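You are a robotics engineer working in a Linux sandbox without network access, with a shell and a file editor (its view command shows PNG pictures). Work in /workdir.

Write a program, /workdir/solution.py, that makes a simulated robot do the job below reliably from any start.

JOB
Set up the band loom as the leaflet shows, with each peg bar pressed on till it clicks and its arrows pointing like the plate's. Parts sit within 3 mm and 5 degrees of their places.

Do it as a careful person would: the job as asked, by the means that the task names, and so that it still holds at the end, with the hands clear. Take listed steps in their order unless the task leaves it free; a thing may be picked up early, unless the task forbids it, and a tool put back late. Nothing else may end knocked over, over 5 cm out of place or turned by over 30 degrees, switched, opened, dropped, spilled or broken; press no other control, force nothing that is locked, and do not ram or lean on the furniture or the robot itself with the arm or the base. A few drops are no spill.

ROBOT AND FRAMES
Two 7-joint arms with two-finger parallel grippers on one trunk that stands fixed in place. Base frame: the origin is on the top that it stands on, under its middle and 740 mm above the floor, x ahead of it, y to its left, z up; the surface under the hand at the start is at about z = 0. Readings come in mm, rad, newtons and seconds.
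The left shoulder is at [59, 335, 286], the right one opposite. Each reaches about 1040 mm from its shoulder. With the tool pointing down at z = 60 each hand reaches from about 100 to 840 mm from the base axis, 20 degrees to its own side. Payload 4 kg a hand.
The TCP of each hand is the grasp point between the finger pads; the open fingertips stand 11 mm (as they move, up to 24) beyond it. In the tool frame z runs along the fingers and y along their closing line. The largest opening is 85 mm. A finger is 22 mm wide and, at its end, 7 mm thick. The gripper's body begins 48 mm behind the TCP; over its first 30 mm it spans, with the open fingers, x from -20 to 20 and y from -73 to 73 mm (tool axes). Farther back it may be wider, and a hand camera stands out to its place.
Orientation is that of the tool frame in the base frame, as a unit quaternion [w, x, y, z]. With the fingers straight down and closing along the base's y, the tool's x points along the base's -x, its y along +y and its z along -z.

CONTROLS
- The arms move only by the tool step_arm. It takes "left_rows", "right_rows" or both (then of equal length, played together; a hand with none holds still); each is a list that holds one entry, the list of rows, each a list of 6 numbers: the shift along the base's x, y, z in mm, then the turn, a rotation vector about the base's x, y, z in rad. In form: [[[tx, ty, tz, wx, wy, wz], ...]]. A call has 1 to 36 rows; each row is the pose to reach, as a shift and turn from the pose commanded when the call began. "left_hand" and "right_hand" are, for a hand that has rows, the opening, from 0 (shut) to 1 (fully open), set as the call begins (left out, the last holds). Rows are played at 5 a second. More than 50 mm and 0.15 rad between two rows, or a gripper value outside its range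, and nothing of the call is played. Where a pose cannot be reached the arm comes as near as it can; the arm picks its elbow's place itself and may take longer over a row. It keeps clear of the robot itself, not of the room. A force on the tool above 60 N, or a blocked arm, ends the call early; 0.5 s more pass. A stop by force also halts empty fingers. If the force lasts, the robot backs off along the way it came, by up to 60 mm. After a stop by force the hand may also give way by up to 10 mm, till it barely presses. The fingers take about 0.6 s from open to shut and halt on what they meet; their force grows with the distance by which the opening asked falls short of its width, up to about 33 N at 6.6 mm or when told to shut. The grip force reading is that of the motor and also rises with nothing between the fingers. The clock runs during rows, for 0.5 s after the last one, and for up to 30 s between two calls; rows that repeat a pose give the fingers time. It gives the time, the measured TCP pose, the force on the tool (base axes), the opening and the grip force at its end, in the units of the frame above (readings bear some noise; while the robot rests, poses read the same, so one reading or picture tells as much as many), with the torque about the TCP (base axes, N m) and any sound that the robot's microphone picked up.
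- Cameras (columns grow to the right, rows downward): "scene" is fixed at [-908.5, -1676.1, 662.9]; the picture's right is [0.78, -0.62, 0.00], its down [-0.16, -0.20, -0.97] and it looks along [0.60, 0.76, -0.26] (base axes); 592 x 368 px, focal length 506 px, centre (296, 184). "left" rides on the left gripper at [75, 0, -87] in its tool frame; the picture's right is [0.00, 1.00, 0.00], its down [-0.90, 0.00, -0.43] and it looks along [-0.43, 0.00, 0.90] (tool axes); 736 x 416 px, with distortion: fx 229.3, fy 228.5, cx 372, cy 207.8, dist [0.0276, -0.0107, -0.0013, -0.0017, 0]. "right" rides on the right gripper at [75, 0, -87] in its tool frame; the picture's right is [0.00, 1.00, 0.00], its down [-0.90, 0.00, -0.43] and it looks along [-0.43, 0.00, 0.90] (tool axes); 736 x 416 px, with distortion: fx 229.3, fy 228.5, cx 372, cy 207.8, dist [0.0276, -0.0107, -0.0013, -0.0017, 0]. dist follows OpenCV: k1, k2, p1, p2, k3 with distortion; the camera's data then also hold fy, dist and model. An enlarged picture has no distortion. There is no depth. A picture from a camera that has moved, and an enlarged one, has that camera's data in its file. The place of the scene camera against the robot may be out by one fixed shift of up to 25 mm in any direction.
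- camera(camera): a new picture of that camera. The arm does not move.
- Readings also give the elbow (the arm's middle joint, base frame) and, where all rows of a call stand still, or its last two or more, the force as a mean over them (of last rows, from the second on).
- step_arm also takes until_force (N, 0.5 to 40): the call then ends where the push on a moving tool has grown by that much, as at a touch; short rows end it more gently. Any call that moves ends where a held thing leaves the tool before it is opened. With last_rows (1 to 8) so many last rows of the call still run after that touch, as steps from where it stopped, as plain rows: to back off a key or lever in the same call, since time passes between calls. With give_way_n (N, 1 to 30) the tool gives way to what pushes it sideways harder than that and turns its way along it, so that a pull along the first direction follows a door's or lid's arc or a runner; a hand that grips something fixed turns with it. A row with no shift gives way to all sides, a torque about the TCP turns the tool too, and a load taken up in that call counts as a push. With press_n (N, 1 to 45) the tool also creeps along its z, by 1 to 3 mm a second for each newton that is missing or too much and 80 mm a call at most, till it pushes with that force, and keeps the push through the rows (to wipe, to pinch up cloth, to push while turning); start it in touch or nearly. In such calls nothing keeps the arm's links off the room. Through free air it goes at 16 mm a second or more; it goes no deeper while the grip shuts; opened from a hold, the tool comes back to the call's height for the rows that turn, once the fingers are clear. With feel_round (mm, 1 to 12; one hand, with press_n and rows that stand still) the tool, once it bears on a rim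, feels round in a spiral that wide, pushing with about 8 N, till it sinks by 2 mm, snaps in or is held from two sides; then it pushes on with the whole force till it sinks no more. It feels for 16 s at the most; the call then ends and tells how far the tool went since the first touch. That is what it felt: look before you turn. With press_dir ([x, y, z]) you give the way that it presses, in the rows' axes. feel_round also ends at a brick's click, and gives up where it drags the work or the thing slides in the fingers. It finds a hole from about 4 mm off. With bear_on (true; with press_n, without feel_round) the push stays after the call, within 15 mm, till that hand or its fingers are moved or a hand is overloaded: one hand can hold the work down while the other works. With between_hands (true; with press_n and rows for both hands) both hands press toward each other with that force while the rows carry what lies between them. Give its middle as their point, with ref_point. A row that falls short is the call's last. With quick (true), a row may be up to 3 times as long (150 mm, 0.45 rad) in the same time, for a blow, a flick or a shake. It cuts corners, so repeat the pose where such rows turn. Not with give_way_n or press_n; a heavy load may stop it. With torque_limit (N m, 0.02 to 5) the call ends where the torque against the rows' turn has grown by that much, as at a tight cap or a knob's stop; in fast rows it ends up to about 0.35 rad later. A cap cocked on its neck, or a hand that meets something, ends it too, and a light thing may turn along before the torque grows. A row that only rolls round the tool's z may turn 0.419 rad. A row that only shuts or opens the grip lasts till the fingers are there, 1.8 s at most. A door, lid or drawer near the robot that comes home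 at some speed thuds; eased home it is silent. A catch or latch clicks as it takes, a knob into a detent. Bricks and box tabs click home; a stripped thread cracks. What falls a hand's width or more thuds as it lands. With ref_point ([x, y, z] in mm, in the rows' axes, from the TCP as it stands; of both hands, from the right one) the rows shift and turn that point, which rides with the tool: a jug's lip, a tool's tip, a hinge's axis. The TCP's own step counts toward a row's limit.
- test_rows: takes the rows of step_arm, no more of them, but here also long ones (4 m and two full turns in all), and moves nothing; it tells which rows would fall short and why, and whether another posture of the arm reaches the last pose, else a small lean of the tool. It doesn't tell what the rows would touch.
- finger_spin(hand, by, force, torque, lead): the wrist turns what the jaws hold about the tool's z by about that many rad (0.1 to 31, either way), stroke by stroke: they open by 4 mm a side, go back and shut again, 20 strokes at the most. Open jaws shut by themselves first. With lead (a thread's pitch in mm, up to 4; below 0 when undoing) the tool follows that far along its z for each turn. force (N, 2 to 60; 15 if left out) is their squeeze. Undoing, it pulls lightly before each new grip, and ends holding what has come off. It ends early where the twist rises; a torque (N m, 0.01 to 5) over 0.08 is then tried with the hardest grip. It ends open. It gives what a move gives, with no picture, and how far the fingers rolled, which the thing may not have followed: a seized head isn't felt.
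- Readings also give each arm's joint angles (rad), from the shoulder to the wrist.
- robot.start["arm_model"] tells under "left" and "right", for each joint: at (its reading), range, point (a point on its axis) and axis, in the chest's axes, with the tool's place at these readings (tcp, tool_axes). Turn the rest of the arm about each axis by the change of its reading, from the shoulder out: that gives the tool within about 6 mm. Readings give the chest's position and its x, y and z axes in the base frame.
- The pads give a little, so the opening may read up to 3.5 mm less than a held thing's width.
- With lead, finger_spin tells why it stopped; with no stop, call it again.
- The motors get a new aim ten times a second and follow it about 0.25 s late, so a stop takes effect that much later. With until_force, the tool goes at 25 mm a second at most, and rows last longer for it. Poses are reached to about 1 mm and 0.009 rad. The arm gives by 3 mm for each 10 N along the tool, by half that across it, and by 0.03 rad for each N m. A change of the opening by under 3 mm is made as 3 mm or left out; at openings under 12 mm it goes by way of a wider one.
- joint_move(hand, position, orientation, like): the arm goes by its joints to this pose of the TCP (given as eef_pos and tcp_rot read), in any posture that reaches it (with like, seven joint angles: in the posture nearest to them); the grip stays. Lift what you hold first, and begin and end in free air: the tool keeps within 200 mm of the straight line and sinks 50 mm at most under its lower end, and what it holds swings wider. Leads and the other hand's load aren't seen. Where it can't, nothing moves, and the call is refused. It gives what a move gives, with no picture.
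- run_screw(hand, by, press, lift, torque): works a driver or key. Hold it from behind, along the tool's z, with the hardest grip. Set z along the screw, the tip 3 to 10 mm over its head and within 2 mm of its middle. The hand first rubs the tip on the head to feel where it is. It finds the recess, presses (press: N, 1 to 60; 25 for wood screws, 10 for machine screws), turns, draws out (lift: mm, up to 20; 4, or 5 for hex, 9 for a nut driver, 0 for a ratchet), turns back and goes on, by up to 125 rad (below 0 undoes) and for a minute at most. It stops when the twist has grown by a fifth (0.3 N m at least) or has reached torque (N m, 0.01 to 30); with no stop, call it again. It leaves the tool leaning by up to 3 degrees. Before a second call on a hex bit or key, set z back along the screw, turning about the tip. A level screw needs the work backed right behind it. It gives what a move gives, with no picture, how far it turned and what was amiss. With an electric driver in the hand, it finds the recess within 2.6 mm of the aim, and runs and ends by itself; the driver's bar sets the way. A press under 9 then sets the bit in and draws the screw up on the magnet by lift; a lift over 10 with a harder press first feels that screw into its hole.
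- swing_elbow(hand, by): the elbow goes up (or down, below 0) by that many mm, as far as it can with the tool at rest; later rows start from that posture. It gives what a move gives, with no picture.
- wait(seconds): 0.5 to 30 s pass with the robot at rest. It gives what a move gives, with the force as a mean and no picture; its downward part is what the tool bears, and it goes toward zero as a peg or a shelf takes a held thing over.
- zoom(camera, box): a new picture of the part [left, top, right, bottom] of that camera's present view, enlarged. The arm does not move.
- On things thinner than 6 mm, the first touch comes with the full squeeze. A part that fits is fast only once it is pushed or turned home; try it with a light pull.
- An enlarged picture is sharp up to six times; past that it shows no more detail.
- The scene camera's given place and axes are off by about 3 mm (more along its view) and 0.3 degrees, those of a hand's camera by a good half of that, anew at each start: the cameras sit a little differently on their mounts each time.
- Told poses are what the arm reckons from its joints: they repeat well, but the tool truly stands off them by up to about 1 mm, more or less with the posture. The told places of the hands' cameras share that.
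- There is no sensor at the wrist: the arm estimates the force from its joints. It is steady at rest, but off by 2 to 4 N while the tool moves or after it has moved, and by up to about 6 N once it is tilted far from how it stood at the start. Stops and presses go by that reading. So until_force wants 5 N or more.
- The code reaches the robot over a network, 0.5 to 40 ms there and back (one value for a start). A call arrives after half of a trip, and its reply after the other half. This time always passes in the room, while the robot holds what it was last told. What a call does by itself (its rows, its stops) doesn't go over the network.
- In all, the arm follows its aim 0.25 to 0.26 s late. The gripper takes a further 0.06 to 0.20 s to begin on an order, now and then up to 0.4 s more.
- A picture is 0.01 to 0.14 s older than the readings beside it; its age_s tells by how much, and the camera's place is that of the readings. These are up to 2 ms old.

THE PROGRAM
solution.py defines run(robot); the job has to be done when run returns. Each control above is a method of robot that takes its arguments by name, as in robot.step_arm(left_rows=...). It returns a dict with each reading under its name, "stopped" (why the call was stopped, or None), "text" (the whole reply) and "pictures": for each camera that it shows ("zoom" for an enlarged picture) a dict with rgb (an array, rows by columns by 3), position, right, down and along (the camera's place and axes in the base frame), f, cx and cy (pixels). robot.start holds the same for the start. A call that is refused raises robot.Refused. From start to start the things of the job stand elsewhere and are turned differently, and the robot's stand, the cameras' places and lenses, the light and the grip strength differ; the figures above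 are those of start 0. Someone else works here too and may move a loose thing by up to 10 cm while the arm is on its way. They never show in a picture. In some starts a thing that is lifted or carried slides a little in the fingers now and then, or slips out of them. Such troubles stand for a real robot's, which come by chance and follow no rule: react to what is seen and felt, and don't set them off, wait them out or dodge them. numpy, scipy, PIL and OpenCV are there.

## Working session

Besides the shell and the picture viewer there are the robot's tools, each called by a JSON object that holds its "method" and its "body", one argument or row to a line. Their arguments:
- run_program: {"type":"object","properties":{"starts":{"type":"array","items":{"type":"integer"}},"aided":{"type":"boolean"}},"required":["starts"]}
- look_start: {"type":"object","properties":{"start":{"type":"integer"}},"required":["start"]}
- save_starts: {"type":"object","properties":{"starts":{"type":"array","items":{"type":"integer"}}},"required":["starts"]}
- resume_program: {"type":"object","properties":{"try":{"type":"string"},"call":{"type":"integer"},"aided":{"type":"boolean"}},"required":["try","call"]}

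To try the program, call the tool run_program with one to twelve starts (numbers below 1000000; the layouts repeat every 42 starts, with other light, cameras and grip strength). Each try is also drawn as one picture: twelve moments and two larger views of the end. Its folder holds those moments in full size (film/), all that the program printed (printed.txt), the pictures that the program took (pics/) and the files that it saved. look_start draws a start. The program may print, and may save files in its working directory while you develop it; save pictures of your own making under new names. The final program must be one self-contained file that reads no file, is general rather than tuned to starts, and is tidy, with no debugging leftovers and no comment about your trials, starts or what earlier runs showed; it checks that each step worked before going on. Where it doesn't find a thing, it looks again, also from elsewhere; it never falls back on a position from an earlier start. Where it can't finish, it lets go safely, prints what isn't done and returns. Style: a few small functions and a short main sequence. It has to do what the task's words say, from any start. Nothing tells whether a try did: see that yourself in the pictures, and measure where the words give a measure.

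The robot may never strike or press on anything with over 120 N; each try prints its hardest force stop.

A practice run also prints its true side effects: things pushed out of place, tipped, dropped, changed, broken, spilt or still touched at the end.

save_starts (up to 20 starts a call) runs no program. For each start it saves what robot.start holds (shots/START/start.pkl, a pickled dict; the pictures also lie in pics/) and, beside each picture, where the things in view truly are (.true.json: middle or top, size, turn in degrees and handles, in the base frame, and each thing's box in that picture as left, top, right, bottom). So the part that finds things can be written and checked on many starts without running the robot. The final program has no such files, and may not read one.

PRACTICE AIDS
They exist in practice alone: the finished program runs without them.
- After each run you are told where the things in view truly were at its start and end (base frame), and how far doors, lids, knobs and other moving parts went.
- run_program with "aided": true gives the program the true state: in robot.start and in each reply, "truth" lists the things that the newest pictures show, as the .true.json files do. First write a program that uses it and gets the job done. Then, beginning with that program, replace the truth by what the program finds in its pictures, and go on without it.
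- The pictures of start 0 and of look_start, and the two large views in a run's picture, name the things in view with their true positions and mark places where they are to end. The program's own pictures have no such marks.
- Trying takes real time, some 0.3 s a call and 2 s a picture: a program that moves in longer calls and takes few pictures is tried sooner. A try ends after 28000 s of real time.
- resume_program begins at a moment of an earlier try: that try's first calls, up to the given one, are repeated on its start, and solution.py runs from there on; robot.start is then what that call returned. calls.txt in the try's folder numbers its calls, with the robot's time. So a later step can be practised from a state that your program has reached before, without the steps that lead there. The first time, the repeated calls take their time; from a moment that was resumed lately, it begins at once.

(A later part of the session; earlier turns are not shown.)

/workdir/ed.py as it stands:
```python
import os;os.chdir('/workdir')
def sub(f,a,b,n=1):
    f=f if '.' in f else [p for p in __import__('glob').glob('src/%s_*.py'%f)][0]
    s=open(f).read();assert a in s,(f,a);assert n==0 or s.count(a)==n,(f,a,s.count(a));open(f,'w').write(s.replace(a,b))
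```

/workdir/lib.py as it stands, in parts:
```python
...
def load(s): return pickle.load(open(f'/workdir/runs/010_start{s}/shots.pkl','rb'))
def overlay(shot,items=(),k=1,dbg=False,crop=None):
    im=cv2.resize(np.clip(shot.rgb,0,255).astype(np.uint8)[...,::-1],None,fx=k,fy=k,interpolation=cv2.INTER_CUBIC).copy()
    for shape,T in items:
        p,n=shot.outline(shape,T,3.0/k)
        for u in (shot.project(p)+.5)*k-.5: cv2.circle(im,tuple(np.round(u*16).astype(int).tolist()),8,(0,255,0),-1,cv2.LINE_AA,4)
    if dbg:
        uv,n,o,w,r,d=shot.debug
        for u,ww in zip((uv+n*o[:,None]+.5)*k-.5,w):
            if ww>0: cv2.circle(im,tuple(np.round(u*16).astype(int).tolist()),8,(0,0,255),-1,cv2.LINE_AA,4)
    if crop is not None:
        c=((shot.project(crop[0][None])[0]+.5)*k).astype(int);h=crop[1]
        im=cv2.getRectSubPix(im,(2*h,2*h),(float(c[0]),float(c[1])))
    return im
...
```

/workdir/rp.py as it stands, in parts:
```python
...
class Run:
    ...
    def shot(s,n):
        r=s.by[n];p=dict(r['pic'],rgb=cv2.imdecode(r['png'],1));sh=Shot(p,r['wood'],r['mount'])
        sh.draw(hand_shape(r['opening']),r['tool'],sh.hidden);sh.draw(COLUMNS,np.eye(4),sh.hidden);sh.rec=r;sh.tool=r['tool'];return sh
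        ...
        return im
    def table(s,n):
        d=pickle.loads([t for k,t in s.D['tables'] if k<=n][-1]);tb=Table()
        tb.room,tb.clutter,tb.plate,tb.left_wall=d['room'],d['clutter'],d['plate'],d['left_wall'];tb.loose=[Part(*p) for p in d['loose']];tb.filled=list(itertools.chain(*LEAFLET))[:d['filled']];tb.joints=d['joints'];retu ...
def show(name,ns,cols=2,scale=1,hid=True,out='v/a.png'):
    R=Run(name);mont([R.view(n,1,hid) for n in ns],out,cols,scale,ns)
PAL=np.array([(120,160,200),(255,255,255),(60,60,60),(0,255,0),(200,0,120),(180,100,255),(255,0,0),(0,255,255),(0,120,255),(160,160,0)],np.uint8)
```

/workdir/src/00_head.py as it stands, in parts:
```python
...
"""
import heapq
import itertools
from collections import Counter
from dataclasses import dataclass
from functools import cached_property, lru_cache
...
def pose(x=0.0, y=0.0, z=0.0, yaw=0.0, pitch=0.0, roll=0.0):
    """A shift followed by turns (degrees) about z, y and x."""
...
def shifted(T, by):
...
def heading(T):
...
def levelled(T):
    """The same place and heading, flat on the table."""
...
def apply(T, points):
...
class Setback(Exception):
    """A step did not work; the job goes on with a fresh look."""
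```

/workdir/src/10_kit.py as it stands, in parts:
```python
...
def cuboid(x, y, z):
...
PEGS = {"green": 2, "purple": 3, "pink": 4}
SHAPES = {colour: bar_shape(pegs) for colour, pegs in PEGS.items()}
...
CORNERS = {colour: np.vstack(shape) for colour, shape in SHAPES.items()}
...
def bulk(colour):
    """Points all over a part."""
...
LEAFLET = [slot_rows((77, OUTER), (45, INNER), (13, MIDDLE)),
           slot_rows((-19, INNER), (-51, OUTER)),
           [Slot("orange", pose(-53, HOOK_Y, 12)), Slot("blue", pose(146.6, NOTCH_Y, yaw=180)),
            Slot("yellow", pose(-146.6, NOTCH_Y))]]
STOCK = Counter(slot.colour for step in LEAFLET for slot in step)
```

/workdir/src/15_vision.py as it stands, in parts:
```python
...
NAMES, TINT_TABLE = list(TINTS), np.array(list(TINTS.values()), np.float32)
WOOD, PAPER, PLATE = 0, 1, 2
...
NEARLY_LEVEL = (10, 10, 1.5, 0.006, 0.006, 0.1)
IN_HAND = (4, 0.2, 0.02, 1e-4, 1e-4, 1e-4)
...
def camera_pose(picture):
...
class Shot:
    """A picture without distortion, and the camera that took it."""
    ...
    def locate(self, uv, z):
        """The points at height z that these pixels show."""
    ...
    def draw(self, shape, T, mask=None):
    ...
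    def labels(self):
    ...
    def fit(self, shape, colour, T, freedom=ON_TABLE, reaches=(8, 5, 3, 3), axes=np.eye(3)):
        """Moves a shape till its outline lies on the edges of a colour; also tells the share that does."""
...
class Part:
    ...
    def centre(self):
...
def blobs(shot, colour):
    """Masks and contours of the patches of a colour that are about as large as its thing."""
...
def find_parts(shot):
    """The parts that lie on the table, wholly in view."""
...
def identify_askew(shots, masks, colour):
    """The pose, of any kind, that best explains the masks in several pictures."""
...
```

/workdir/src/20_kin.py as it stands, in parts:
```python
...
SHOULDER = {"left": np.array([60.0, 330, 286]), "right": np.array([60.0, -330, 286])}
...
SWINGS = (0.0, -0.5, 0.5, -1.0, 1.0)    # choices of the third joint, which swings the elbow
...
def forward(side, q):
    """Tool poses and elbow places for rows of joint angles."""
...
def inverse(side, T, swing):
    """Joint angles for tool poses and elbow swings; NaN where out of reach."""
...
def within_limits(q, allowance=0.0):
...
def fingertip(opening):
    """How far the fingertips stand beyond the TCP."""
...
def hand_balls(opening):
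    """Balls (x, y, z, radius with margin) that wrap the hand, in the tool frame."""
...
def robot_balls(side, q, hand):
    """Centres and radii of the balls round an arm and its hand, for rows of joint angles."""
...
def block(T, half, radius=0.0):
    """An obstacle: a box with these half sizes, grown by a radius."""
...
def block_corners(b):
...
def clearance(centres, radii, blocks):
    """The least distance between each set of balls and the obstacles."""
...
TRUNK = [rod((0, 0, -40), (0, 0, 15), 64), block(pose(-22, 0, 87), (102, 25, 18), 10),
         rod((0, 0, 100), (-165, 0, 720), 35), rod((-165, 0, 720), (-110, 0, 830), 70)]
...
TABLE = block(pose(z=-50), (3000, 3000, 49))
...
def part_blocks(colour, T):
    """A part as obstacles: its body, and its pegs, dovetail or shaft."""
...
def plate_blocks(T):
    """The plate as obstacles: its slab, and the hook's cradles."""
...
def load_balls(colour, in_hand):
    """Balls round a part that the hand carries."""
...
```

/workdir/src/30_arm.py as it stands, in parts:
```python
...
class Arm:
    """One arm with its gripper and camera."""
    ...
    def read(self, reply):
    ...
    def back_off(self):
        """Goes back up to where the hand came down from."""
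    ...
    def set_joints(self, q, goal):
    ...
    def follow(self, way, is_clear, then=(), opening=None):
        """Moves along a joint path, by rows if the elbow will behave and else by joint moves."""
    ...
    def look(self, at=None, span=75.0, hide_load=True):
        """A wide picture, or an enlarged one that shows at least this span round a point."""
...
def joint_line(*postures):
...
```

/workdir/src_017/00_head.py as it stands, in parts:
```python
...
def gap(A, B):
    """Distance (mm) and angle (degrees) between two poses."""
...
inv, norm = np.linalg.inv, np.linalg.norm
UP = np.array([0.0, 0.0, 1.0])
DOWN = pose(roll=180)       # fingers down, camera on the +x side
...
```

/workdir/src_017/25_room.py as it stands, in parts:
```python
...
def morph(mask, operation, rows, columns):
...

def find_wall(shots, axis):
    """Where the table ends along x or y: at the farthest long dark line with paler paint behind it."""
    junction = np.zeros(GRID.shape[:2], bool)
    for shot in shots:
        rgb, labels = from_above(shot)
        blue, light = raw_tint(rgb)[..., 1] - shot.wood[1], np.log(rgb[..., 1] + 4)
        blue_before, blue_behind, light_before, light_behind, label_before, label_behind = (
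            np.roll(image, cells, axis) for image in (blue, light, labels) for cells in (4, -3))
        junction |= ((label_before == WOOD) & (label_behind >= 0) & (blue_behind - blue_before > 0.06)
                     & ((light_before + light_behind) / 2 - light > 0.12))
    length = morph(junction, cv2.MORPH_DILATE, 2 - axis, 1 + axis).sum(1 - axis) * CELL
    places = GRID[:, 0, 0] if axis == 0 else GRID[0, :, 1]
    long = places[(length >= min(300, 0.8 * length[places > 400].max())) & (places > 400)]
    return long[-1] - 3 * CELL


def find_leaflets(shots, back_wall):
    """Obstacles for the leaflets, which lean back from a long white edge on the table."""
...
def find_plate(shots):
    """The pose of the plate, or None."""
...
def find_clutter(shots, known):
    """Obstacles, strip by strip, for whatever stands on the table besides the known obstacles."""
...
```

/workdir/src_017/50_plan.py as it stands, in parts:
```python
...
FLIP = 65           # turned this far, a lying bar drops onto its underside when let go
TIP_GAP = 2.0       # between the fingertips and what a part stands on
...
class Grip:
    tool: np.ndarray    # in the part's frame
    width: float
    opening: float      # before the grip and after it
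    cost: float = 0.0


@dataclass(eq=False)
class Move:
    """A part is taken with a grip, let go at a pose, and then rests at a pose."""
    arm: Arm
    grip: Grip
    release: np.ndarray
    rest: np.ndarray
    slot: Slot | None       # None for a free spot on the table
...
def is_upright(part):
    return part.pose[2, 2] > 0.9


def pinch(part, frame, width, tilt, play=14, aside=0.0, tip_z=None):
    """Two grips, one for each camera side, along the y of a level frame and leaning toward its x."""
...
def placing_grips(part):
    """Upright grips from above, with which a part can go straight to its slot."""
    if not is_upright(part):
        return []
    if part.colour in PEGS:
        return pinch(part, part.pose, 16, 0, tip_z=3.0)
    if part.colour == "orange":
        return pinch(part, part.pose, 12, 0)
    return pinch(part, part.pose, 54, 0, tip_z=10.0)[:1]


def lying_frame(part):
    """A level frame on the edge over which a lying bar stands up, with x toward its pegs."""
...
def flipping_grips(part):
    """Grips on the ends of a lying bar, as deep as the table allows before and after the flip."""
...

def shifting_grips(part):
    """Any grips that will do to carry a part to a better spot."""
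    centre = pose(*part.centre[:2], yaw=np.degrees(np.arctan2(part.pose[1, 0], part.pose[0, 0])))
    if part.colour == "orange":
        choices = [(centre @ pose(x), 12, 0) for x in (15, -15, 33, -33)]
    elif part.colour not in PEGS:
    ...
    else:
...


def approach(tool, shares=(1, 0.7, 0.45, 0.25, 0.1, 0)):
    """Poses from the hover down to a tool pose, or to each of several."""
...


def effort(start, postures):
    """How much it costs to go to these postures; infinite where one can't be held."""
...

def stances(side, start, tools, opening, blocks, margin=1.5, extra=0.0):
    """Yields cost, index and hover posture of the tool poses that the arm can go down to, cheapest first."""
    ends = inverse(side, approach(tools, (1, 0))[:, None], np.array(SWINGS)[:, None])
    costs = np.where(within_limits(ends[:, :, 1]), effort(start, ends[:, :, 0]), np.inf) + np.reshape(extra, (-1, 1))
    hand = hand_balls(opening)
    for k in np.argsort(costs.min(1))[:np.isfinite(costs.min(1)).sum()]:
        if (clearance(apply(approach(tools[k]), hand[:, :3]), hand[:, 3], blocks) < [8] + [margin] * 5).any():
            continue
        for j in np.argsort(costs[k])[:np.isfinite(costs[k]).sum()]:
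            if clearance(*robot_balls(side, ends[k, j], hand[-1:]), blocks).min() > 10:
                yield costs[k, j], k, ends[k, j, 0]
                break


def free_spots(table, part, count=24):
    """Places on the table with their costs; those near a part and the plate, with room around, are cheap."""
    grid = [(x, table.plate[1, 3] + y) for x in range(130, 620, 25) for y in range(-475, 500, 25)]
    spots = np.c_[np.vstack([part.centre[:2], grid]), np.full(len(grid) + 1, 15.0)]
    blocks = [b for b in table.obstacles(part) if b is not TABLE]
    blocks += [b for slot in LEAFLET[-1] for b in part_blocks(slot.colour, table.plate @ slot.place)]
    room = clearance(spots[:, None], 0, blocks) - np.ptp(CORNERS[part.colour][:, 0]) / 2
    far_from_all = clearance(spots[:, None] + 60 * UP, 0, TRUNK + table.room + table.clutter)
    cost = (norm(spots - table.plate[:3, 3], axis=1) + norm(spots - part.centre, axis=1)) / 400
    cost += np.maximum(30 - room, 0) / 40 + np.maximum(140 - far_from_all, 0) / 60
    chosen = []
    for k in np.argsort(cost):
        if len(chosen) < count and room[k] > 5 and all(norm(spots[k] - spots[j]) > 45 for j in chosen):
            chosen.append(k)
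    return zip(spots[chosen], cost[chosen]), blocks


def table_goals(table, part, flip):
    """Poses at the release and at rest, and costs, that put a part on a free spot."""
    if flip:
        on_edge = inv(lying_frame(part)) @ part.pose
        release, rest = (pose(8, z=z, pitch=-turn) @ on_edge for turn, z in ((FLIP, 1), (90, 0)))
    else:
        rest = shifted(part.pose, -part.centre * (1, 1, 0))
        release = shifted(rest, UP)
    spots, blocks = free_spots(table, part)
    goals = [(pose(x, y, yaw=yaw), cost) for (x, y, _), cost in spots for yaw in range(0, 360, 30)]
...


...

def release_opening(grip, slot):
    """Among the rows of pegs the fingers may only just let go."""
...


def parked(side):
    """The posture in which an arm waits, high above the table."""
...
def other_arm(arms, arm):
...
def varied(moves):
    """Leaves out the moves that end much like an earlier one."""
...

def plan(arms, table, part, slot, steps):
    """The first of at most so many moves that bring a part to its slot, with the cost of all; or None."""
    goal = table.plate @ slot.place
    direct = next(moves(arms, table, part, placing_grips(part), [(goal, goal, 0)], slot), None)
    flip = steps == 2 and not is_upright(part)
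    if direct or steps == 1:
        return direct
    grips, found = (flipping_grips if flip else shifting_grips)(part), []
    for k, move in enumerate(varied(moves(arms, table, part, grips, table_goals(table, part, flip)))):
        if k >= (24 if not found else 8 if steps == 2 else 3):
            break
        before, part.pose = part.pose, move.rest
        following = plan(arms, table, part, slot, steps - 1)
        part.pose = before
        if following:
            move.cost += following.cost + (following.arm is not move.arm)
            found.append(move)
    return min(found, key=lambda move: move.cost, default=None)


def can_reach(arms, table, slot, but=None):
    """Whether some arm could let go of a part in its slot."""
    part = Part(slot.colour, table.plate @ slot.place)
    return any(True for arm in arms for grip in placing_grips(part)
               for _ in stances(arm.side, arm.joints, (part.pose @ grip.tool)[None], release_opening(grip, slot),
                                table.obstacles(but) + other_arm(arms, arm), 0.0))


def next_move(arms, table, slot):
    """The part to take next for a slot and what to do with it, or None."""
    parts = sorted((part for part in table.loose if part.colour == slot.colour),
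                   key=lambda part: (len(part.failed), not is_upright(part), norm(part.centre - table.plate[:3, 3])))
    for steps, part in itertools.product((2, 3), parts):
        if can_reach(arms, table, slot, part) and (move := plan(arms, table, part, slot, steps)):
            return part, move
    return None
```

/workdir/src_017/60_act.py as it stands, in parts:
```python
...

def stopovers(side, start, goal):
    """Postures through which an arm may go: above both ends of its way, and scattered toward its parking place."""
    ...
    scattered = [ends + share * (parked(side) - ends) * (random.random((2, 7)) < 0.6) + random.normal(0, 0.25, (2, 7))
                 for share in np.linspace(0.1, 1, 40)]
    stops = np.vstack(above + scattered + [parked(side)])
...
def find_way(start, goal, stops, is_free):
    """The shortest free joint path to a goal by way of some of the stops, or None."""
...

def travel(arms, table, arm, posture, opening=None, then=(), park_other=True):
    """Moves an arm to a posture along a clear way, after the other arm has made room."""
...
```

```bash
cd /workdir; cat > src/40_table.py <<'E'


# ---------------------------------------------------------------- what is where

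class Table:
    """All that is known about the things on the table."""

    def __init__(self):
        self.walls, self.leaflets, self.clutter = [], [], []    # obstacles
        self.left_wall = None
        self.plate = self.plate_at_first = None
        self.loose = []
        self.filled = []        # slots that hold their part
        self.doubt = None       # a place where things may not be as they are thought to be
        self.failed = []        # tool poses from which a move went wrong

    def things(self, but=None):
        """The colour and pose of each part."""
        return ([(part.colour, part.pose) for part in self.loose if part is not but]
                + [(slot.colour, self.plate @ slot.place) for slot in self.filled if slot is not but])

    def fixtures(self):
        return TRUNK + self.walls + self.leaflets + self.clutter

    def obstacles(self, but=None):
        blocks = [TABLE] + self.fixtures() + ([] if self.plate is None else plate_blocks(self.plate))
        return blocks + [b for colour, T in self.things(but) for b in part_blocks(colour, T)]

    def missing(self):
        return STOCK - Counter(colour for colour, _ in self.things())

    def failures(self, place, within):
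        return sum(norm(tool[:3, 3] - place) < within for tool in self.failed)

    def near(self, colour, place, within):
        """The loose part of a colour that lies nearest to a place."""
        parts = [part for part in self.loose if part.colour == colour and norm(part.centre - place) < within]
        return min(parts, key=lambda part: norm(part.centre - place), default=None)

    def lose(self, part, place=None):
        self.doubt = part.centre if place is None else place
        self.loose = [other for other in self.loose if other is not part]

    def hide_filled(self, shot, colours=STOCK):
        for slot in self.filled:
            if slot.colour in colours:
                shot.draw(SHAPES[slot.colour], self.plate @ slot.place, shot.hidden)

    def forget(self, shot):
        """Forgets the loose parts in whose places a picture shows the bare table or plate."""
        for part in self.loose:
            there = shot.draw(SHAPES[part.colour], part.pose) > 0
            bare = np.isin(shot.labels[there], (WOOD, PLATE)) & (shot.hidden[there] == 0)
            if len(bare) > 100 and bare.mean() > 0.75:
                self.lose(part)

    def note(self, shot):
        """Takes in the parts that a picture shows lying on the table."""
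        self.hide_filled(shot)
        seen = []
        for found in find_parts(shot):
            part = self.near(found.colour, found.centre, 22)
            if part is None:
                self.loose.append(part := found)
            elif found.grain < max(1.2 * part.grain, 0.5):
                part.pose, part.score, part.grain, part.askew = found.pose, found.score, found.grain, False
            seen.append(part)
        self.forget(shot)
        return seen

    def add_askew(self, part):
        """Takes in a part that lies on something, which may be its slot."""
        for slot in SLOTS:
            far, turn = gap(part.pose, self.plate @ slot.place)
            if slot.colour == part.colour and slot not in self.filled and far < 2.5 and min(turn, 180 - turn) < 6:
                return self.filled.append(slot)
        return self.loose.append(part)

    def unexplained(self, shot, colour):
        """Hides the known things in a picture; gives the mask of the largest patch of a colour that is left."""
        own = shot.labels == NAMES.index(colour)
        shot.draw([block_corners(b) for b in self.leaflets + self.clutter], np.eye(4), shot.hidden)
        for other, T in self.things():
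            rim = 1 + 2 * int(np.ceil(1.5 / shot.grain(T[:3, 3])))
            shot.hidden |= morph(shot.draw(SHAPES[other], T), cv2.MORPH_DILATE, rim, rim) & (~own | (other == colour))
        grain = shot.grain(shot.locate(shot.centre, 0))
        speck, gaps = max(2, round(2 / grain)), round(25 / grain)
        own = morph(own & (shot.hidden == 0), cv2.MORPH_OPEN, speck, speck)
        count, index = cv2.connectedComponents(morph(own, cv2.MORPH_CLOSE, gaps, gaps).astype(np.uint8))
        places = shot.locate(np.argwhere(own)[:, ::-1], 15)
        in_kit = (norm(places - self.plate[:3, 3], axis=1) < 600) & (places[:, 1] > self.plate[1, 3] - KIT_HALF_WIDTH)
        areas = np.bincount(index[own], in_kit & (places[:, 0] > -70), count) * grain ** 2
        return (own & (index == areas.argmax())).astype(np.uint8) if areas.max() > 100 else None
E
cat > t.py <<'E'
from ed import sub
sub('10','''STOCK = Counter(slot.colour for step in LEAFLET for slot in step)
''','''SLOTS = [slot for step in LEAFLET for slot in step]
STOCK = Counter(slot.colour for slot in SLOTS)
KIT_HALF_WIDTH = 400        # farther than this to the right of the plate, things belong to another kit
''')
sub('50','''    cost: float = 0.0


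@dataclass(eq=False)
class Move:
    """A part is taken with a grip, let go at a pose, and then rests at a pose."""
    arm: Arm
    grip''','''    cost: float = 0.0
    slack: float = 3.0  # how far the shut fingers may be from the width


@dataclass(eq=False)
class Move:
    """A part is taken with a grip, let go at a pose, and then rests at a pose."""
    arm: Arm
    part: Part
    grip''')
sub('50','''    return part.pose[2, 2] > 0.9
''','''    return part.pose[2, 2] > 0.9 and not part.askew
''')
s=open('src/50_plan.py').read()
a=s.index('def shifting_grips');b=s.index('def approach')
s=s[:a]+'''def jaws_clear(tips, opening, blocks):
    """Whether both fingers and the space between them are free of obstacles."""
    balls = [ball for ball in hand_balls(opening) if ball[2] > -20]
    balls += [(x, y, fingertip(opening) - 3.5, 3.5) for x in (-7.5, 7.5) for y in np.linspace(-opening, opening, 9) / 2]
    tool, balls = tips @ pose(z=fingertip(opening)) @ DOWN, np.array(balls)
    return clearance(apply(tool, balls[:, :3])[None], balls[:, 3], blocks)[0] > 1.5


def shifting_grips(table, part):
    """Any grips that will do to carry a part to a better spot, each as deep as its neighbours allow."""
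    points, grips = apply(part.pose, bulk(part.colour)), []
    blocks = [b for b in table.obstacles(part) if b is TABLE or clearance(part.centre[None, None], 90, [b]) < 0]
    for turn, x, tilt in itertools.product((0, 90, 25, -25), (0, 15, -15, 30, -30), (0, 15, -15, 30, -30, 42, -42)):
        frame = pose(*part.centre[:2], yaw=heading(part.pose) + turn) @ pose(x)
        lowest = points[:, 2].min() + TIP_GAP + 11 * abs(np.sin(np.radians(tilt)))
        for z, play in itertools.product(np.arange(lowest, points[:, 2].max(), 2), (14, 7)):
            local = apply(inv(frame @ pose(z=z, pitch=tilt)), points)
            held = local[(np.abs(local[:, 0]) < 11) & (local[:, 2] > 0)]
            if len(held) < 20 or min(np.ptp(held[:, 0]) / 2, held[:, 2].max()) < 4 or np.ptp(held[:, 1]) > 80:
                break
            width, middle = np.ptp(held[:, 1]), frame @ pose(y=(held[:, 1].min() + held[:, 1].max()) / 2)
            if jaws_clear(middle @ pose(z=z, pitch=tilt), min(width + play, 85), blocks):
                for grip in pinch(part, middle, width, tilt, play, tip_z=z):
                    grip.cost += abs(x) / 20 + (turn % 90 > 0) + (z - lowest) / 6 + (14 + width - grip.opening) / 7
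                    grip.slack = 85
                    grips.append(grip)
                break
    return sorted(grips, key=lambda grip: grip.cost)


'''+s[b:]
a=s.index('def stances');b=s.index('def release_opening')
s=s[:a]+'''def stances(side, start, tools, opening, blocks, margin=1.5, extra=0.0):
    """Yields cost, index and hover posture of the tool poses that the arm can go down to, cheapest first."""
    ends = inverse(side, approach(tools, (1, 0))[:, None], np.array(SWINGS)[:, None])
    costs = np.where(within_limits(ends[:, :, 1]), effort(start, ends[:, :, 0]), np.inf) + np.reshape(extra, (-1, 1))
    hand, ready = hand_balls(opening), []
    for k in np.argsort(costs.min(1))[:np.isfinite(costs.min(1)).sum()]:
        while ready and ready[0][0] <= costs[k].min():
            yield heapq.heappop(ready)
        if (clearance(apply(approach(tools[k]), hand[:, :3]), hand[:, 3], blocks) < [8] + [margin] * 5).any():
            continue
        swings = np.flatnonzero(np.isfinite(costs[k]))
        room = clearance(*robot_balls(side, ends[k, swings].reshape(-1, 7), hand[-1:]), blocks).reshape(-1, 2).min(1)
        totals = costs[k, swings] + np.where(room > 10, np.maximum(40 - room, 0) / 12, np.inf)
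        if np.isfinite(totals.min()):
            heapq.heappush(ready, (totals.min(), k, ends[k, swings[totals.argmin()], 0]))
    yield from sorted(ready)


def free_spots(table, part, keep_from, count=24):
    """Places on the table with their costs; those near a part and the plate, with room around, are cheap."""
    grid = [(x, table.plate[1, 3] + y) for x in range(130, 620, 25) for y in range(-375, 500, 25)]
    spots = np.c_[np.vstack([part.centre[:2], grid]), np.full(len(grid) + 1, 15.0)]
    blocks = [b for b in table.obstacles(part) if b is not TABLE]
    blocks += [b for slot in LEAFLET[-1] for b in part_blocks(slot.colour, table.plate @ slot.place)]
    blocks += [block(pose(*place), (0, 0, 0), 110) for place in keep_from]
    room = clearance(spots[:, None], 0, blocks) - np.ptp(CORNERS[part.colour][:, 0]) / 2
    far_from_all = clearance(spots[:, None] + 60 * UP, 0, table.fixtures())
    cost = (norm(spots - table.plate[:3, 3], axis=1) + norm(spots - part.centre, axis=1)) / 400
    cost += np.maximum(30 - room, 0) / 40 + np.maximum(140 - far_from_all, 0) / 60
    chosen = []
    for k in np.argsort(cost):
        if len(chosen) < count and room[k] > 5 and all(norm(spots[k] - spots[j]) > 45 for j in chosen):
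            chosen.append(k)
    return zip(spots[chosen], cost[chosen]), blocks


def table_goals(table, part, flip=False, keep_from=()):
    """Poses at the release and at rest, and costs, that put a part on a free spot."""
    if flip:
        on_edge = inv(lying_frame(part)) @ part.pose
        release, rest = (pose(8, z=z, pitch=-turn) @ on_edge for turn, z in ((FLIP, 1), (90, 0)))
    else:
        rest = shifted(part.pose, -np.r_[part.centre[:2], apply(part.pose, CORNERS[part.colour])[:, 2].min()])
        release = shifted(rest, UP)
    spots, blocks = free_spots(table, part, keep_from)
    goals = [(pose(x, y, yaw=yaw), cost + table.failures((x, y, 25), 35)) for (x, y, _), cost in spots
             for yaw in range(0, 360, 30)]
    balls = np.vstack([load_balls(part.colour, T) for T in (release, rest)])
    return [(T @ release, T @ rest, cost) for T, cost in goals
            if clearance(apply(T, balls[:, :3])[None], balls[:, 3], blocks)[0] > 14]


def moves(arms, table, part, grips, goals, slot=None):
    """Yields the ways to take a part to the goals, cheapest first."""
    def with_grip(arm, grip, blocks):
        tool = part.pose @ grip.tool
        for cost, _, posture in stances(arm.side, arm.joints, tool[None], grip.opening, blocks):
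            cost += grip.cost + 3 * sum(max(gap(tool, failed)) < 12 for failed in table.failed)
            for total, k, _ in stances(arm.side, posture, releases @ grip.tool, release_opening(grip, slot), blocks,
                                       0.0 if slot else 1.5, cost + costs):
                yield Move(arm, part, grip, releases[k], rests[k], slot, total)

    if not goals:
        return iter(())
    releases, rests, costs = map(np.array, zip(*goals))
    blocks = {arm: np.array(table.obstacles(part) + other_arm(arms, arm)) for arm in arms}
    return heapq.merge(*(with_grip(arm, grip, blocks[arm]) for arm in arms for grip in grips), key=lambda move: move.cost)


'''+s[b:]
a=s.index('def plan(')
s=s[:a]+'''def plan(arms, table, part, slot, steps):
    """The first of at most so many moves that bring a part to its slot, with the cost of all; or None."""
    goal = table.plate @ slot.place
    direct = next(moves(arms, table, part, placing_grips(part), [(goal, goal, 0)], slot), None)
    if direct or steps == 1:
        return direct
    flip, found = steps == 2 and not is_upright(part), []
    grips = flipping_grips(part) if flip else shifting_grips(table, part)
    for k, move in enumerate(varied(moves(arms, table, part, grips, table_goals(table, part, flip)))):
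        if k >= (24 if not found else 8 if steps == 2 else 3):
            break
        before, part.pose = part.pose, move.rest
        following = plan(arms, table, part, slot, steps - 1)
        part.pose = before
        if following:
            move.cost += following.cost + (following.arm is not move.arm)
            found.append(move)
    return min(found, key=lambda move: move.cost, default=None)


def can_reach(arms, table, slot, margin=0.0):
    """Whether some arm could hold a part in its slot, if no loose part were in the way."""
    part, blocks = Part(slot.colour, table.plate @ slot.place), [TABLE] + table.fixtures()
    balls = load_balls(part.colour, part.pose)
    return clearance(balls[None, :, :3], balls[:, 3], blocks[1:])[0] > margin and any(
        True for arm in arms for grip in placing_grips(part)
        for _ in stances(arm.side, arm.joints, (part.pose @ grip.tool)[None], release_opening(grip, slot),
                         blocks + other_arm(arms, arm), min(margin, 2)))


def direct_moves(arms, table, slots):
    """Yields first moves that lead to filling one of the slots, the simplest first."""
    def order(part):
        return table.failures(part.centre, 40) // 2, not is_upright(part), norm(part.centre - table.plate[:3, 3])

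    slots = [slot for slot in slots if can_reach(arms, table, slot)]
    for slot, steps in itertools.product(slots, (2, 3)):
        for part in sorted(table.loose, key=order):
            if part.colour == slot.colour and not part.askew and (move := plan(arms, table, part, slot, steps)):
                yield move


def clearing_moves(arms, table, parts, keep_from=()):
    """Yields moves that just take one of the parts to a free spot."""
    for part in parts:
        goals = table_goals(table, part, keep_from=keep_from)
        yield from itertools.islice(moves(arms, table, part, shifting_grips(table, part), goals), 1)


def next_move(arms, table, slots):
    """Fetches what lies askew, else works toward the slots, else clears what may be in the way; or None."""
    colours = {slot.colour for slot in slots}
    wanted = [part.centre for part in table.loose if part.colour in colours]
    wanted += [(table.plate @ slot.place)[:3, 3] for slot in slots]
    in_the_way = [part for part in table.loose if any(0 < norm(part.centre - place) < 130 for place in wanted)]
    return next(itertools.chain(clearing_moves(arms, table, [part for part in table.loose if part.askew]),
                                direct_moves(arms, table, slots), clearing_moves(arms, table, in_the_way, wanted)), None)


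def roomy_places(arms, table, slots):
    """Yields poses of the plate, close to its first one, at which all the slots can be reached."""
    trial = copy.copy(table)
    others = table.fixtures() + [b for part in table.loose for b in part_blocks(part.colour, part.pose)]
    slides = itertools.product(range(-42, 43, 6), range(-42, 43, 6), (0, 10, -10, 20, -20))
    for x, y, yaw in sorted(slides, key=lambda slide: norm(slide) + abs(slide[2]) / 2):
        trial.plate = shifted(table.plate_at_first @ pose(yaw=yaw), (x, y, 0))
        rim = apply(trial.plate, bulk("plate")[::9])
        if (np.hypot(x, y) < 43 and clearance(rim[None], 0, others)[0] > 4
                and all(can_reach(arms, trial, slot, 6) for slot in slots)):
            yield trial.plate
'''
open('src/50_plan.py','w').write(s)
sub('50','''    return pinch(part, part.pose, 54, 0, tip_z=10.0)[:1]''','''    return pinch(part, part.pose, 54, 0, tip_z=10.0)''')
sub('00','import heapq','import copy\nimport heapq')
E
python3 t.py
python3 - <<'E'
s=open('/workdir/src/60_act.py').read()
a=s.index('def travel')
s=s[:a]+'''def travel(arms, table, arm, posture, opening=None, then=()):
    """Moves an arm to a posture along a clear way."""
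    other = arms[arms[0] is arm]
    hand = np.vstack([hand_balls(width) for width in {arm.opening, opening or arm.opening}])
    if arm.load:
        hand = np.vstack([hand, load_balls(arm.load.colour, arm.in_hand)])
    blocks = table.obstacles(arm.load) + other.blocks(other.posture())
    start, floor = arm.posture(), [block(pose(), (3000, 3000, 30))]

    def room(path):
        return clearance(*robot_balls(arm.side, path, hand), blocks + floor)

    ends = np.array([start, posture])
    places, leeway = forward(arm.side, ends)[0][:, :3, 3], np.minimum(room(ends), 20) - 2

    def is_free(path, allowance=0.0):
        """Near its ends a way may be as tight as they are; farther on it has to be wider."""
        away = norm(forward(arm.side, path)[0][:, None, :3, 3] - places, axis=2)
        needed = np.minimum((leeway + away / 12).min(1), 20) - allowance
        return all((room(path[k::4]) > needed[k::4]).all() for k in (3, 1) if k < len(path))

    def is_safe(path, descent):
        inside = within_limits(np.vstack([path[-1:], descent]), 0.08).all() and within_limits(path, 0.15).all()
        arm_room = clearance(*robot_balls(arm.side, descent, hand_balls(85)[-1:]), blocks)
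        return inside and is_free(joint_line(*path), 5) and arm_room.min() > 5

    for count, allowance in ((40, 0), (150, 6)):
        stops = stopovers(arm.side, start, posture, count)
        way = find_way(start, posture, stops[room(stops) > 10], lambda path: is_free(path, allowance))
        if way is not None:
            return check(arm.follow(way, is_safe, then, opening))
    raise Setback("there is no clear way")


def park(arms, table, arm):
    if gap(arm.tool, forward(arm.side, parked(arm.side)[None])[0][0])[0] > 30:
        travel(arms, table, arm, parked(arm.side))


def go_over(arms, table, choice, tools, opening, margin=1.5, but=None):
    """Parks one arm and brings the other, out of a choice, to the hover of one of the tool poses; gives that arm."""
    options = [(cost, k, posture, arm) for arm in choice for cost, k, posture in itertools.islice(
        stances(arm.side, arm.posture(), np.array(tools), opening, table.obstacles(but) + other_arm(arms, arm), margin), 1)]
    if not options:
        raise Setback("the place is out of reach")
    _, k, posture, arm = min(options, key=lambda option: option[0])
    park(arms, table, arms[arms[0] is arm])
    travel(arms, table, arm, posture, None if arm.load else opening, approach(tools[k]))
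    arm.hover = arm.aim
    return arm


def check(trouble):
    if trouble:
        raise Setback(trouble.split(";")[0])


# ---------------------------------------------------------------- looking round

def station(x, y, yaw, z=330):
    return pose(x, y, z, yaw=yaw) @ DOWN


def views(arms, table, place, heights, span=None):
    """Yields pictures of a place from three sides: enlarged ones if a span is given."""
    for bearing in (180, 60, 300):
        foot = pose(*place[:2], yaw=bearing) @ pose(105)
        tools = [foot @ pose(z=z, yaw=turn) @ pose(-75) @ DOWN for turn in (0, 45, -45, 90, -90) for z in heights]
        with suppress(Setback):
            arm = go_over(arms, table, arms, tools, 85)
            yield arm.look(place, span) if span else arm.look()


def look_round(arm, table):
    """A wide picture, followed by enlarged ones of the parts in it that are new."""
    shot = arm.look()
    table.hide_filled(shot)
    table.forget(shot)
    for colour in STOCK:
        for _, contour in blobs(shot, colour):
            place = shot.locate(contour.mean(0), 10)
            if table.missing()[colour] and table.near(colour, place, 25) is None:
                table.note(arm.look(place, 110))
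    return shot


def look_for_askew(arms, table, shot, colour):
    """Takes a closer look at a patch of colour that no known part explains."""
    mask = table.unexplained(shot, colour)
    if mask is not None:
        shots = views(arms, table, shot.locate(np.argwhere(mask).mean(0)[::-1], 20), (90, 150), 75)
        pairs = [(shot, mask) for shot in shots if (mask := table.unexplained(shot, colour)) is not None]
        if len(pairs) > 1 and (part := identify_askew(*zip(*pairs), colour)).score > 0.55:
            table.add_askew(part)


def search(arms, table, near):
    """Looks from above a place, and then from ever more places till all parts are found."""
    places = [(x, table.plate[1, 3] + y) for x in (200, 420) for y in (-400, -130, 130, 400)]
    places = [near[:2]] + sorted(places, key=lambda place: norm(place - near[:2]))
    for yaws, (x, y) in itertools.product([(180, 135, -135, 90, -90), (0, 45, -45)], places):
        with suppress(Setback):
            tools = [station(np.clip(x, 200, 480), min(y, table.left_wall - 130), yaw, z) for yaw in yaws for z in (150, 220)]
            arm = go_over(arms, table, arms, tools, 85)
            look_round(arm, table)
            for colour, shot in [(colour, arm.look()) for colour in table.missing()]:
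                look_for_askew(arms, table, shot, colour)
            if not table.missing():
                return


def see_plate(shot, table):
    """The plate's pose as a wide picture shows it, or None if it is not about where it was."""
    table.hide_filled(shot)
    T, agreed = shot.fit(SHAPES["plate"], "plate", table.plate, NEARLY_LEVEL, (12, 8, 5, 3, 3))
    if agreed < 0.5:
        return None
    table.plate = levelled(T)
    return T


def locate_plate(arms, table):
    shots = []
    for shot in views(arms, table, table.plate[:3, 3], (170, 230)):
        if see_plate(copy.deepcopy(shot), table) is not None:
            return
        shots.append(shot)
    found = find_plate(shots) if shots else None
    check(found is None and "the plate is not seen")
    table.plate = found


def reassess(arms, table):
    """Finds out how things stand after a setback."""
    near = table.doubt
    locate_plate(arms, table)
    search(arms, table, near)
    table.doubt = None


def side_wall(table, shots):
    table.left_wall = find_wall(shots, 1, 400)
    return block(pose(0, table.left_wall + 500), (3000, 500, 2000))


def survey(arms, table):
    """Finds the walls, the leaflets, the plate, the parts and whatever else stands about."""
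    (left, right), shots = arms, []
    for arm in arms:
        goal = station(370, SHOULDER[arm.side][1], -90 if arm is left else 90)
        check(arm.set_joints(inverse(arm.side, goal, 0.0), goal))
        shots.append(look_round(arm, table))
    table.walls = [side_wall(table, shots), block(pose(1000), (700, 3000, 255))]
    tour = [(right, -50), (left, 50)] + [(left, table.left_wall - 200)] * int(table.left_wall > 630)
    for k, (arm, y) in enumerate(tour + [(right, 150), (left, -150)]):
        if k < len(tour) or table.plate is None:
            park(arms, table, right if arm is left else left)
            travel(arms, table, arm, inverse(arm.side, station(370, y, -90 if arm is left else 90), 0.0))
            shots.append(look_round(arm, table))
            table.plate = table.plate_at_first = find_plate(shots)
    check(table.plate is None and "the plate is not found")
    back = find_wall(shots, 0, table.plate[0, 3] + 260)
    table.walls = [side_wall(table, shots), block(pose(back + 500), (500, 3000, 2000))]
    table.leaflets = find_leaflets(shots, back)
    if table.missing():
        search(arms, table, table.plate[:3, 3])
    table.clutter = find_clutter(shots, table.obstacles()[1:])
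    table.doubt = None


# ---------------------------------------------------------------- handling parts

def lies_as_expected(arm, table, part):
    """Looks at a part from close by and brings its pose up to date."""
    expected, part.grain = part.pose, np.inf
    if part not in table.note(arm.look(part.centre)):
        table.lose(part)
        raise Setback("the part is not where it was")
    if not is_upright(part) and gap(part.pose, expected)[1] > 160:
        part.pose = part.pose @ pose(yaw=180)
    far, turn = gap(part.pose, expected)
    return far < 8 and turn < 12


def clasp(arm, tool, grip):
    """Goes down to a tool pose and shuts the fingers on what is there."""
    line = list(approach(tool))
    check(arm.play(line[:4]))
    check(arm.play(line[-1:], step=5, until_force=10) or arm.grip(0))
    check((arm.opening < 3 or abs(arm.opening - grip.width) > grip.slack) and "the grip missed")


def take(arms, table, move):
    """Grips a part and lifts it; not if it turns out to lie otherwise than was thought."""
    arm, part, grip = move.arm, move.part, move.grip
    go_over(arms, table, [arm], [part.pose @ grip.tool], grip.opening, but=part)
    if not (part.askew or lies_as_expected(arm, table, part)):
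        return False
    clasp(arm, part.pose @ grip.tool, grip)
    held, planned = inv(arm.tool) @ part.pose, inv(grip.tool)
    arm.load, arm.in_hand = part, shifted(planned, (held - planned)[:3, 3] * (1, 0, 1))
    check(arm.play(list(approach(arm.aim)[::-1])))
    return True


def let_go(arm, opening):
    """Opens the fingers and draws the hand back."""
    arm.load = None
    arm.grip(opening)
    check(arm.play(list(approach(arm.aim)[::-1])))


def put_down(arms, table, move, release):
    """Sets the held part down on the table."""
    arm, line = move.arm, list(approach(release @ move.grip.tool))
    go_over(arms, table, [arm], line[-1:], move.grip.opening, but=move.part)
    check(arm.play(line[:3]))
    arm.play(line[-1:], step=5, until_force=8)
    check(arm.opening < 3 and "the part has slipped out")
    landed = arm.tool[2, 3] < line[-1][2, 3] + 6
    let_go(arm, move.grip.opening)
    return landed


def sits_in_hand(arm, table, grip):
    """Whether the part is still between the fingers as it was gripped."""
    colour, expected = arm.load.colour, arm.tool @ arm.in_hand
    shot = arm.look(Part(colour, expected).centre, 55, hide_load=False)
    table.hide_filled(shot, [colour])
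    if colour in PEGS:      # a bar's far half lies in the shadow of the fingers
        shot.draw([cuboid((-80, 4), (-30, 30), (-10, 30))], arm.tool, shot.hidden)
    T, agreed = shot.fit(SHAPES[colour], colour, expected, IN_HAND, (24, 12, 6, 4), arm.tool[:3, :3])
    return abs(arm.opening - grip.width) < grip.slack and agreed > 0.45 and gap(T, expected)[0] < 2.5


def press_home(arm, goal):
    """Lowers the held part and pushes it in, feeling round if it catches; tells whether it is home."""
    is_bar, clicks = arm.load.colour in PEGS, arm.clicks
    force = 30 if is_bar else 10

    def is_home():
        return arm.clicks > clicks if is_bar else arm.tool[2, 3] < goal[2, 3] + 3

    arm.play([goal], step=3, until_force=8)
    for options in ({"press_n": force}, {"press_n": force + 8, "feel_round": 3}):
        if arm.tool[2, 3] < goal[2, 3] + 14 and arm.opening > 3:
            arm.play([arm.aim] * 5, **options)
        if is_home():
            return True
    return False


def sits_in_slot(shot, table, slot):
    expected = table.plate @ slot.place
    for other in table.filled:
        if other is not slot and other.colour == slot.colour:
            shot.draw(SHAPES[slot.colour], table.plate @ other.place, shot.hidden)
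    T, agreed = shot.fit(SHAPES[slot.colour], slot.colour, expected, reaches=(10, 6, 4, 3))
    far, turn = gap(T, expected)
    return agreed > 0.4 and far < 2.5 and turn < 4


def seat(arms, table, move):
    """Brings the held part to its slot, presses it home and looks whether it sits there."""
    arm, slot, opening = move.arm, move.slot, release_opening(move.grip, move.slot)
    go_over(arms, table, [arm], [move.release @ move.grip.tool], opening, 0.0, move.part)
    for height in (30, 18):
        plate = see_plate(arm.look(), table)
        check(plate is None and "the plate is not where it was")
        goal = plate @ slot.place @ inv(arm.in_hand)
        check(arm.play([shifted(goal, z * UP) for z in (arm.tool[2, 3] - goal[2, 3], height, height)]))
        if height == 30:
            check(not sits_in_hand(arm, table, move.grip) and "the part has slid in the fingers")
    check(not press_home(arm, goal) and "the part does not go in")
    table.loose.remove(move.part)
    table.filled.append(slot)
    let_go(arm, opening)
    if see_plate(arm.look(), table) is None or not sits_in_slot(arm.look((table.plate @ slot.place)[:3, 3]), table, slot):
        table.filled.remove(slot)
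        raise Setback("the part is not seen in its place")


def free_hand(arms, table, move):
    """After a setback, puts the held part back where it lay, or else lowers it where it is."""
    arm, part = move.arm, move.part
    if arm.load is None:
        arm.grip(move.grip.opening)
        return arm.back_off()
    arm.grip(0)
    arm.back_off()
    with suppress(Setback):
        check(arm.opening < 3 and "the part has slipped out")
        return put_down(arms, table, move, shifted(part.pose, UP))
    table.lose(part, arm.tool[:3, 3])
    above, arm.load = arm.aim, None
    if arm.opening > 3:
        arm.play([shifted(above, (30 - above[2, 3]) * UP)], step=5, until_force=8)
    arm.grip(move.grip.opening)
    return arm.play([above])


def make_move(arms, table, move):
    """Carries out one move; whatever happens, the hand is empty and clear afterwards."""
    part, tool = move.part, move.part.pose @ move.grip.tool
    try:
        if not take(arms, table, move):
            return
        if move.slot:
            return seat(arms, table, move)
        landed = put_down(arms, table, move, move.release)
        part.pose = move.rest
        if part.askew or not landed:
            table.lose(part)
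    except Setback:
        table.failed += [tool] + [move.release @ move.grip.tool] * (move.arm.load is part and not move.slot)
        table.doubt = move.arm.tool[:3, 3]
        free_hand(arms, table, move)
        if part.askew:
            table.lose(part, table.doubt)
        raise


def slide_plate(arms, table, slots):
    """Slides the plate a little, by one of its bars, to where the slots can be reached; tells whether it did."""
    bars = sorted((slot for slot in table.filled if slot.colour in PEGS), key=lambda slot: norm(slot.place[:2, 3]))
    for goal, bar, arm in itertools.product(itertools.islice(roomy_places(arms, table, slots), 3), bars, arms):
        for grip in pinch(Part(bar.colour, np.eye(4)), np.eye(4), 16, 0, 5, tip_z=3.0):
            tools = np.array([plate @ bar.place @ grip.tool for plate in (table.plate, goal)])
            blocks = table.fixtures() + other_arm(arms, arm)
            if len(list(stances(arm.side, arm.joints, tools, grip.opening, blocks))) == 2:
                go_over(arms, table, [arm], tools[:1], grip.opening, 0.0, bar)
                plate, table.doubt = see_plate(arm.look(), table), goal[:3, 3]
                check(plate is None and "the plate is not where it was")
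                try:
                    clasp(arm, plate @ bar.place @ grip.tool, grip)
                    arm.play([goal @ inv(table.plate) @ arm.aim], step=5, until_force=20)
                    table.plate = levelled(arm.tool @ inv(bar.place @ grip.tool))
                finally:
                    let_go(arm, grip.opening)
                return True
    return False
'''
s=s.replace('def stopovers(side, start, goal):','def stopovers(side, start, goal, count):').replace('np.linspace(0.1, 1, 40)','np.linspace(0.1, 1, count)')
open('/workdir/src/60_act.py','w').write(s)
E
cat > src/70_main.py <<'E'


# ---------------------------------------------------------------- the job

def advance(arms, table, slots):
    """Does one thing toward filling the slots; tells whether there was anything to do."""
    if table.doubt is not None:
        reassess(arms, table)
    elif move := next_move(arms, table, slots):
        make_move(arms, table, move)
    else:
        return not all(can_reach(arms, table, slot, 6) for slot in slots) and slide_plate(arms, table, slots)
    return True


def fill(arms, table, step):
    """Works on one step of the leaflet; tells whether it got done."""
    stuck = 0
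    for _ in range(12 * len(step) + 12):
        slots = [slot for slot in step if slot not in table.filled]
        if not slots or stuck > 2:
            break
        try:
            if not advance(arms, table, slots):
                stuck, table.doubt = stuck + 1, table.plate[:3, 3]
        except Setback as setback:
            print("Setback:", setback)
    return all(slot in table.filled for slot in step)


def inspect(arms, table):
    """Looks the loom over from three sides and notes the slots that turn out to be bare."""
    bare = {slot: [] for slot in table.filled}
    for shot in views(arms, table, table.plate[:3, 3], (170, 230)):
        for slot, pixels in bare.items():
            there = shot.draw(SHAPES[slot.colour], table.plate @ slot.place) > shot.hidden
            pixels.extend(np.isin(shot.labels[there], (WOOD, PLATE)))
    table.filled = [slot for slot, pixels in bare.items() if 2 * sum(pixels) <= len(pixels)]
    if len(table.filled) < len(bare):
        table.doubt = table.plate[:3, 3]


def run(robot):
    arms, table = [Arm(robot, "left"), Arm(robot, "right")], Table()
    try:
        survey(arms, table)
        for _ in range(2):
            if len(table.filled) < len(SLOTS) and all(fill(arms, table, step) for step in LEAFLET):
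                inspect(arms, table)
    except Setback as setback:
        print("Stopped:", setback)
    for arm in arms:
        with suppress(Setback):
            park(arms, table, arm)
    undone = Counter(slot.colour for slot in SLOTS if slot not in table.filled)
    print(f"Not in place: {dict(undone)}" if undone else "The loom is set up.")
E
cat > t.py <<'E'
from ed import sub
sub('00','from dataclasses','from contextlib import suppress\nfrom dataclasses')
sub('25','def find_wall(shots, axis):','def find_wall(shots, axis, beyond):')
sub('25','length[places > 400].max())) & (places > 400)]','length[places > beyond].max())) & (places > beyond)]')
sub('lib.py','''    if dbg:
        uv,n,o,w,r,d=shot.debug
        for u,ww in zip((uv+n*o[:,None]+.5)*k-.5,w):
            if ww>0: cv2.circle(im,tuple(np.round(u*16).astype(int).tolist()),8,(0,0,255),-1,cv2.LINE_AA,4)
''','')
sub('rp.py',"sh=Shot(p,r['wood'],r['mount'])","sh=Shot(p,r['camera'] if 'camera' in r else camera_pose(p)@r['mount'],r['wood'])")
s=open('rp.py').read()
a=s.index('    def table');b=s.index('def show')
s=s[:a]+'''    def table(s,n):
        d=pickle.loads([t for k,t in s.D['tables'] if k<=n][-1]);tb=Table()
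        if 'room' in d:d['walls'],d['leaflets'],d['filled']=d['room'][:2],d['room'][2:],range(d['filled'])
        tb.walls,tb.leaflets,tb.clutter,tb.plate,tb.left_wall=d['walls'],d['leaflets'],d['clutter'],d['plate'],d['left_wall'];tb.plate_at_first=tb.plate
        tb.loose=[Part(*p) for p in d['loose']];tb.filled=[SLOTS[k] for k in d['filled']];tb.joints=d['joints'];return tb
'''+s[b:]
open('rp.py','w').write(s)
E
python3 t.py; ./build.sh
```

```text
1654 solution.py
```

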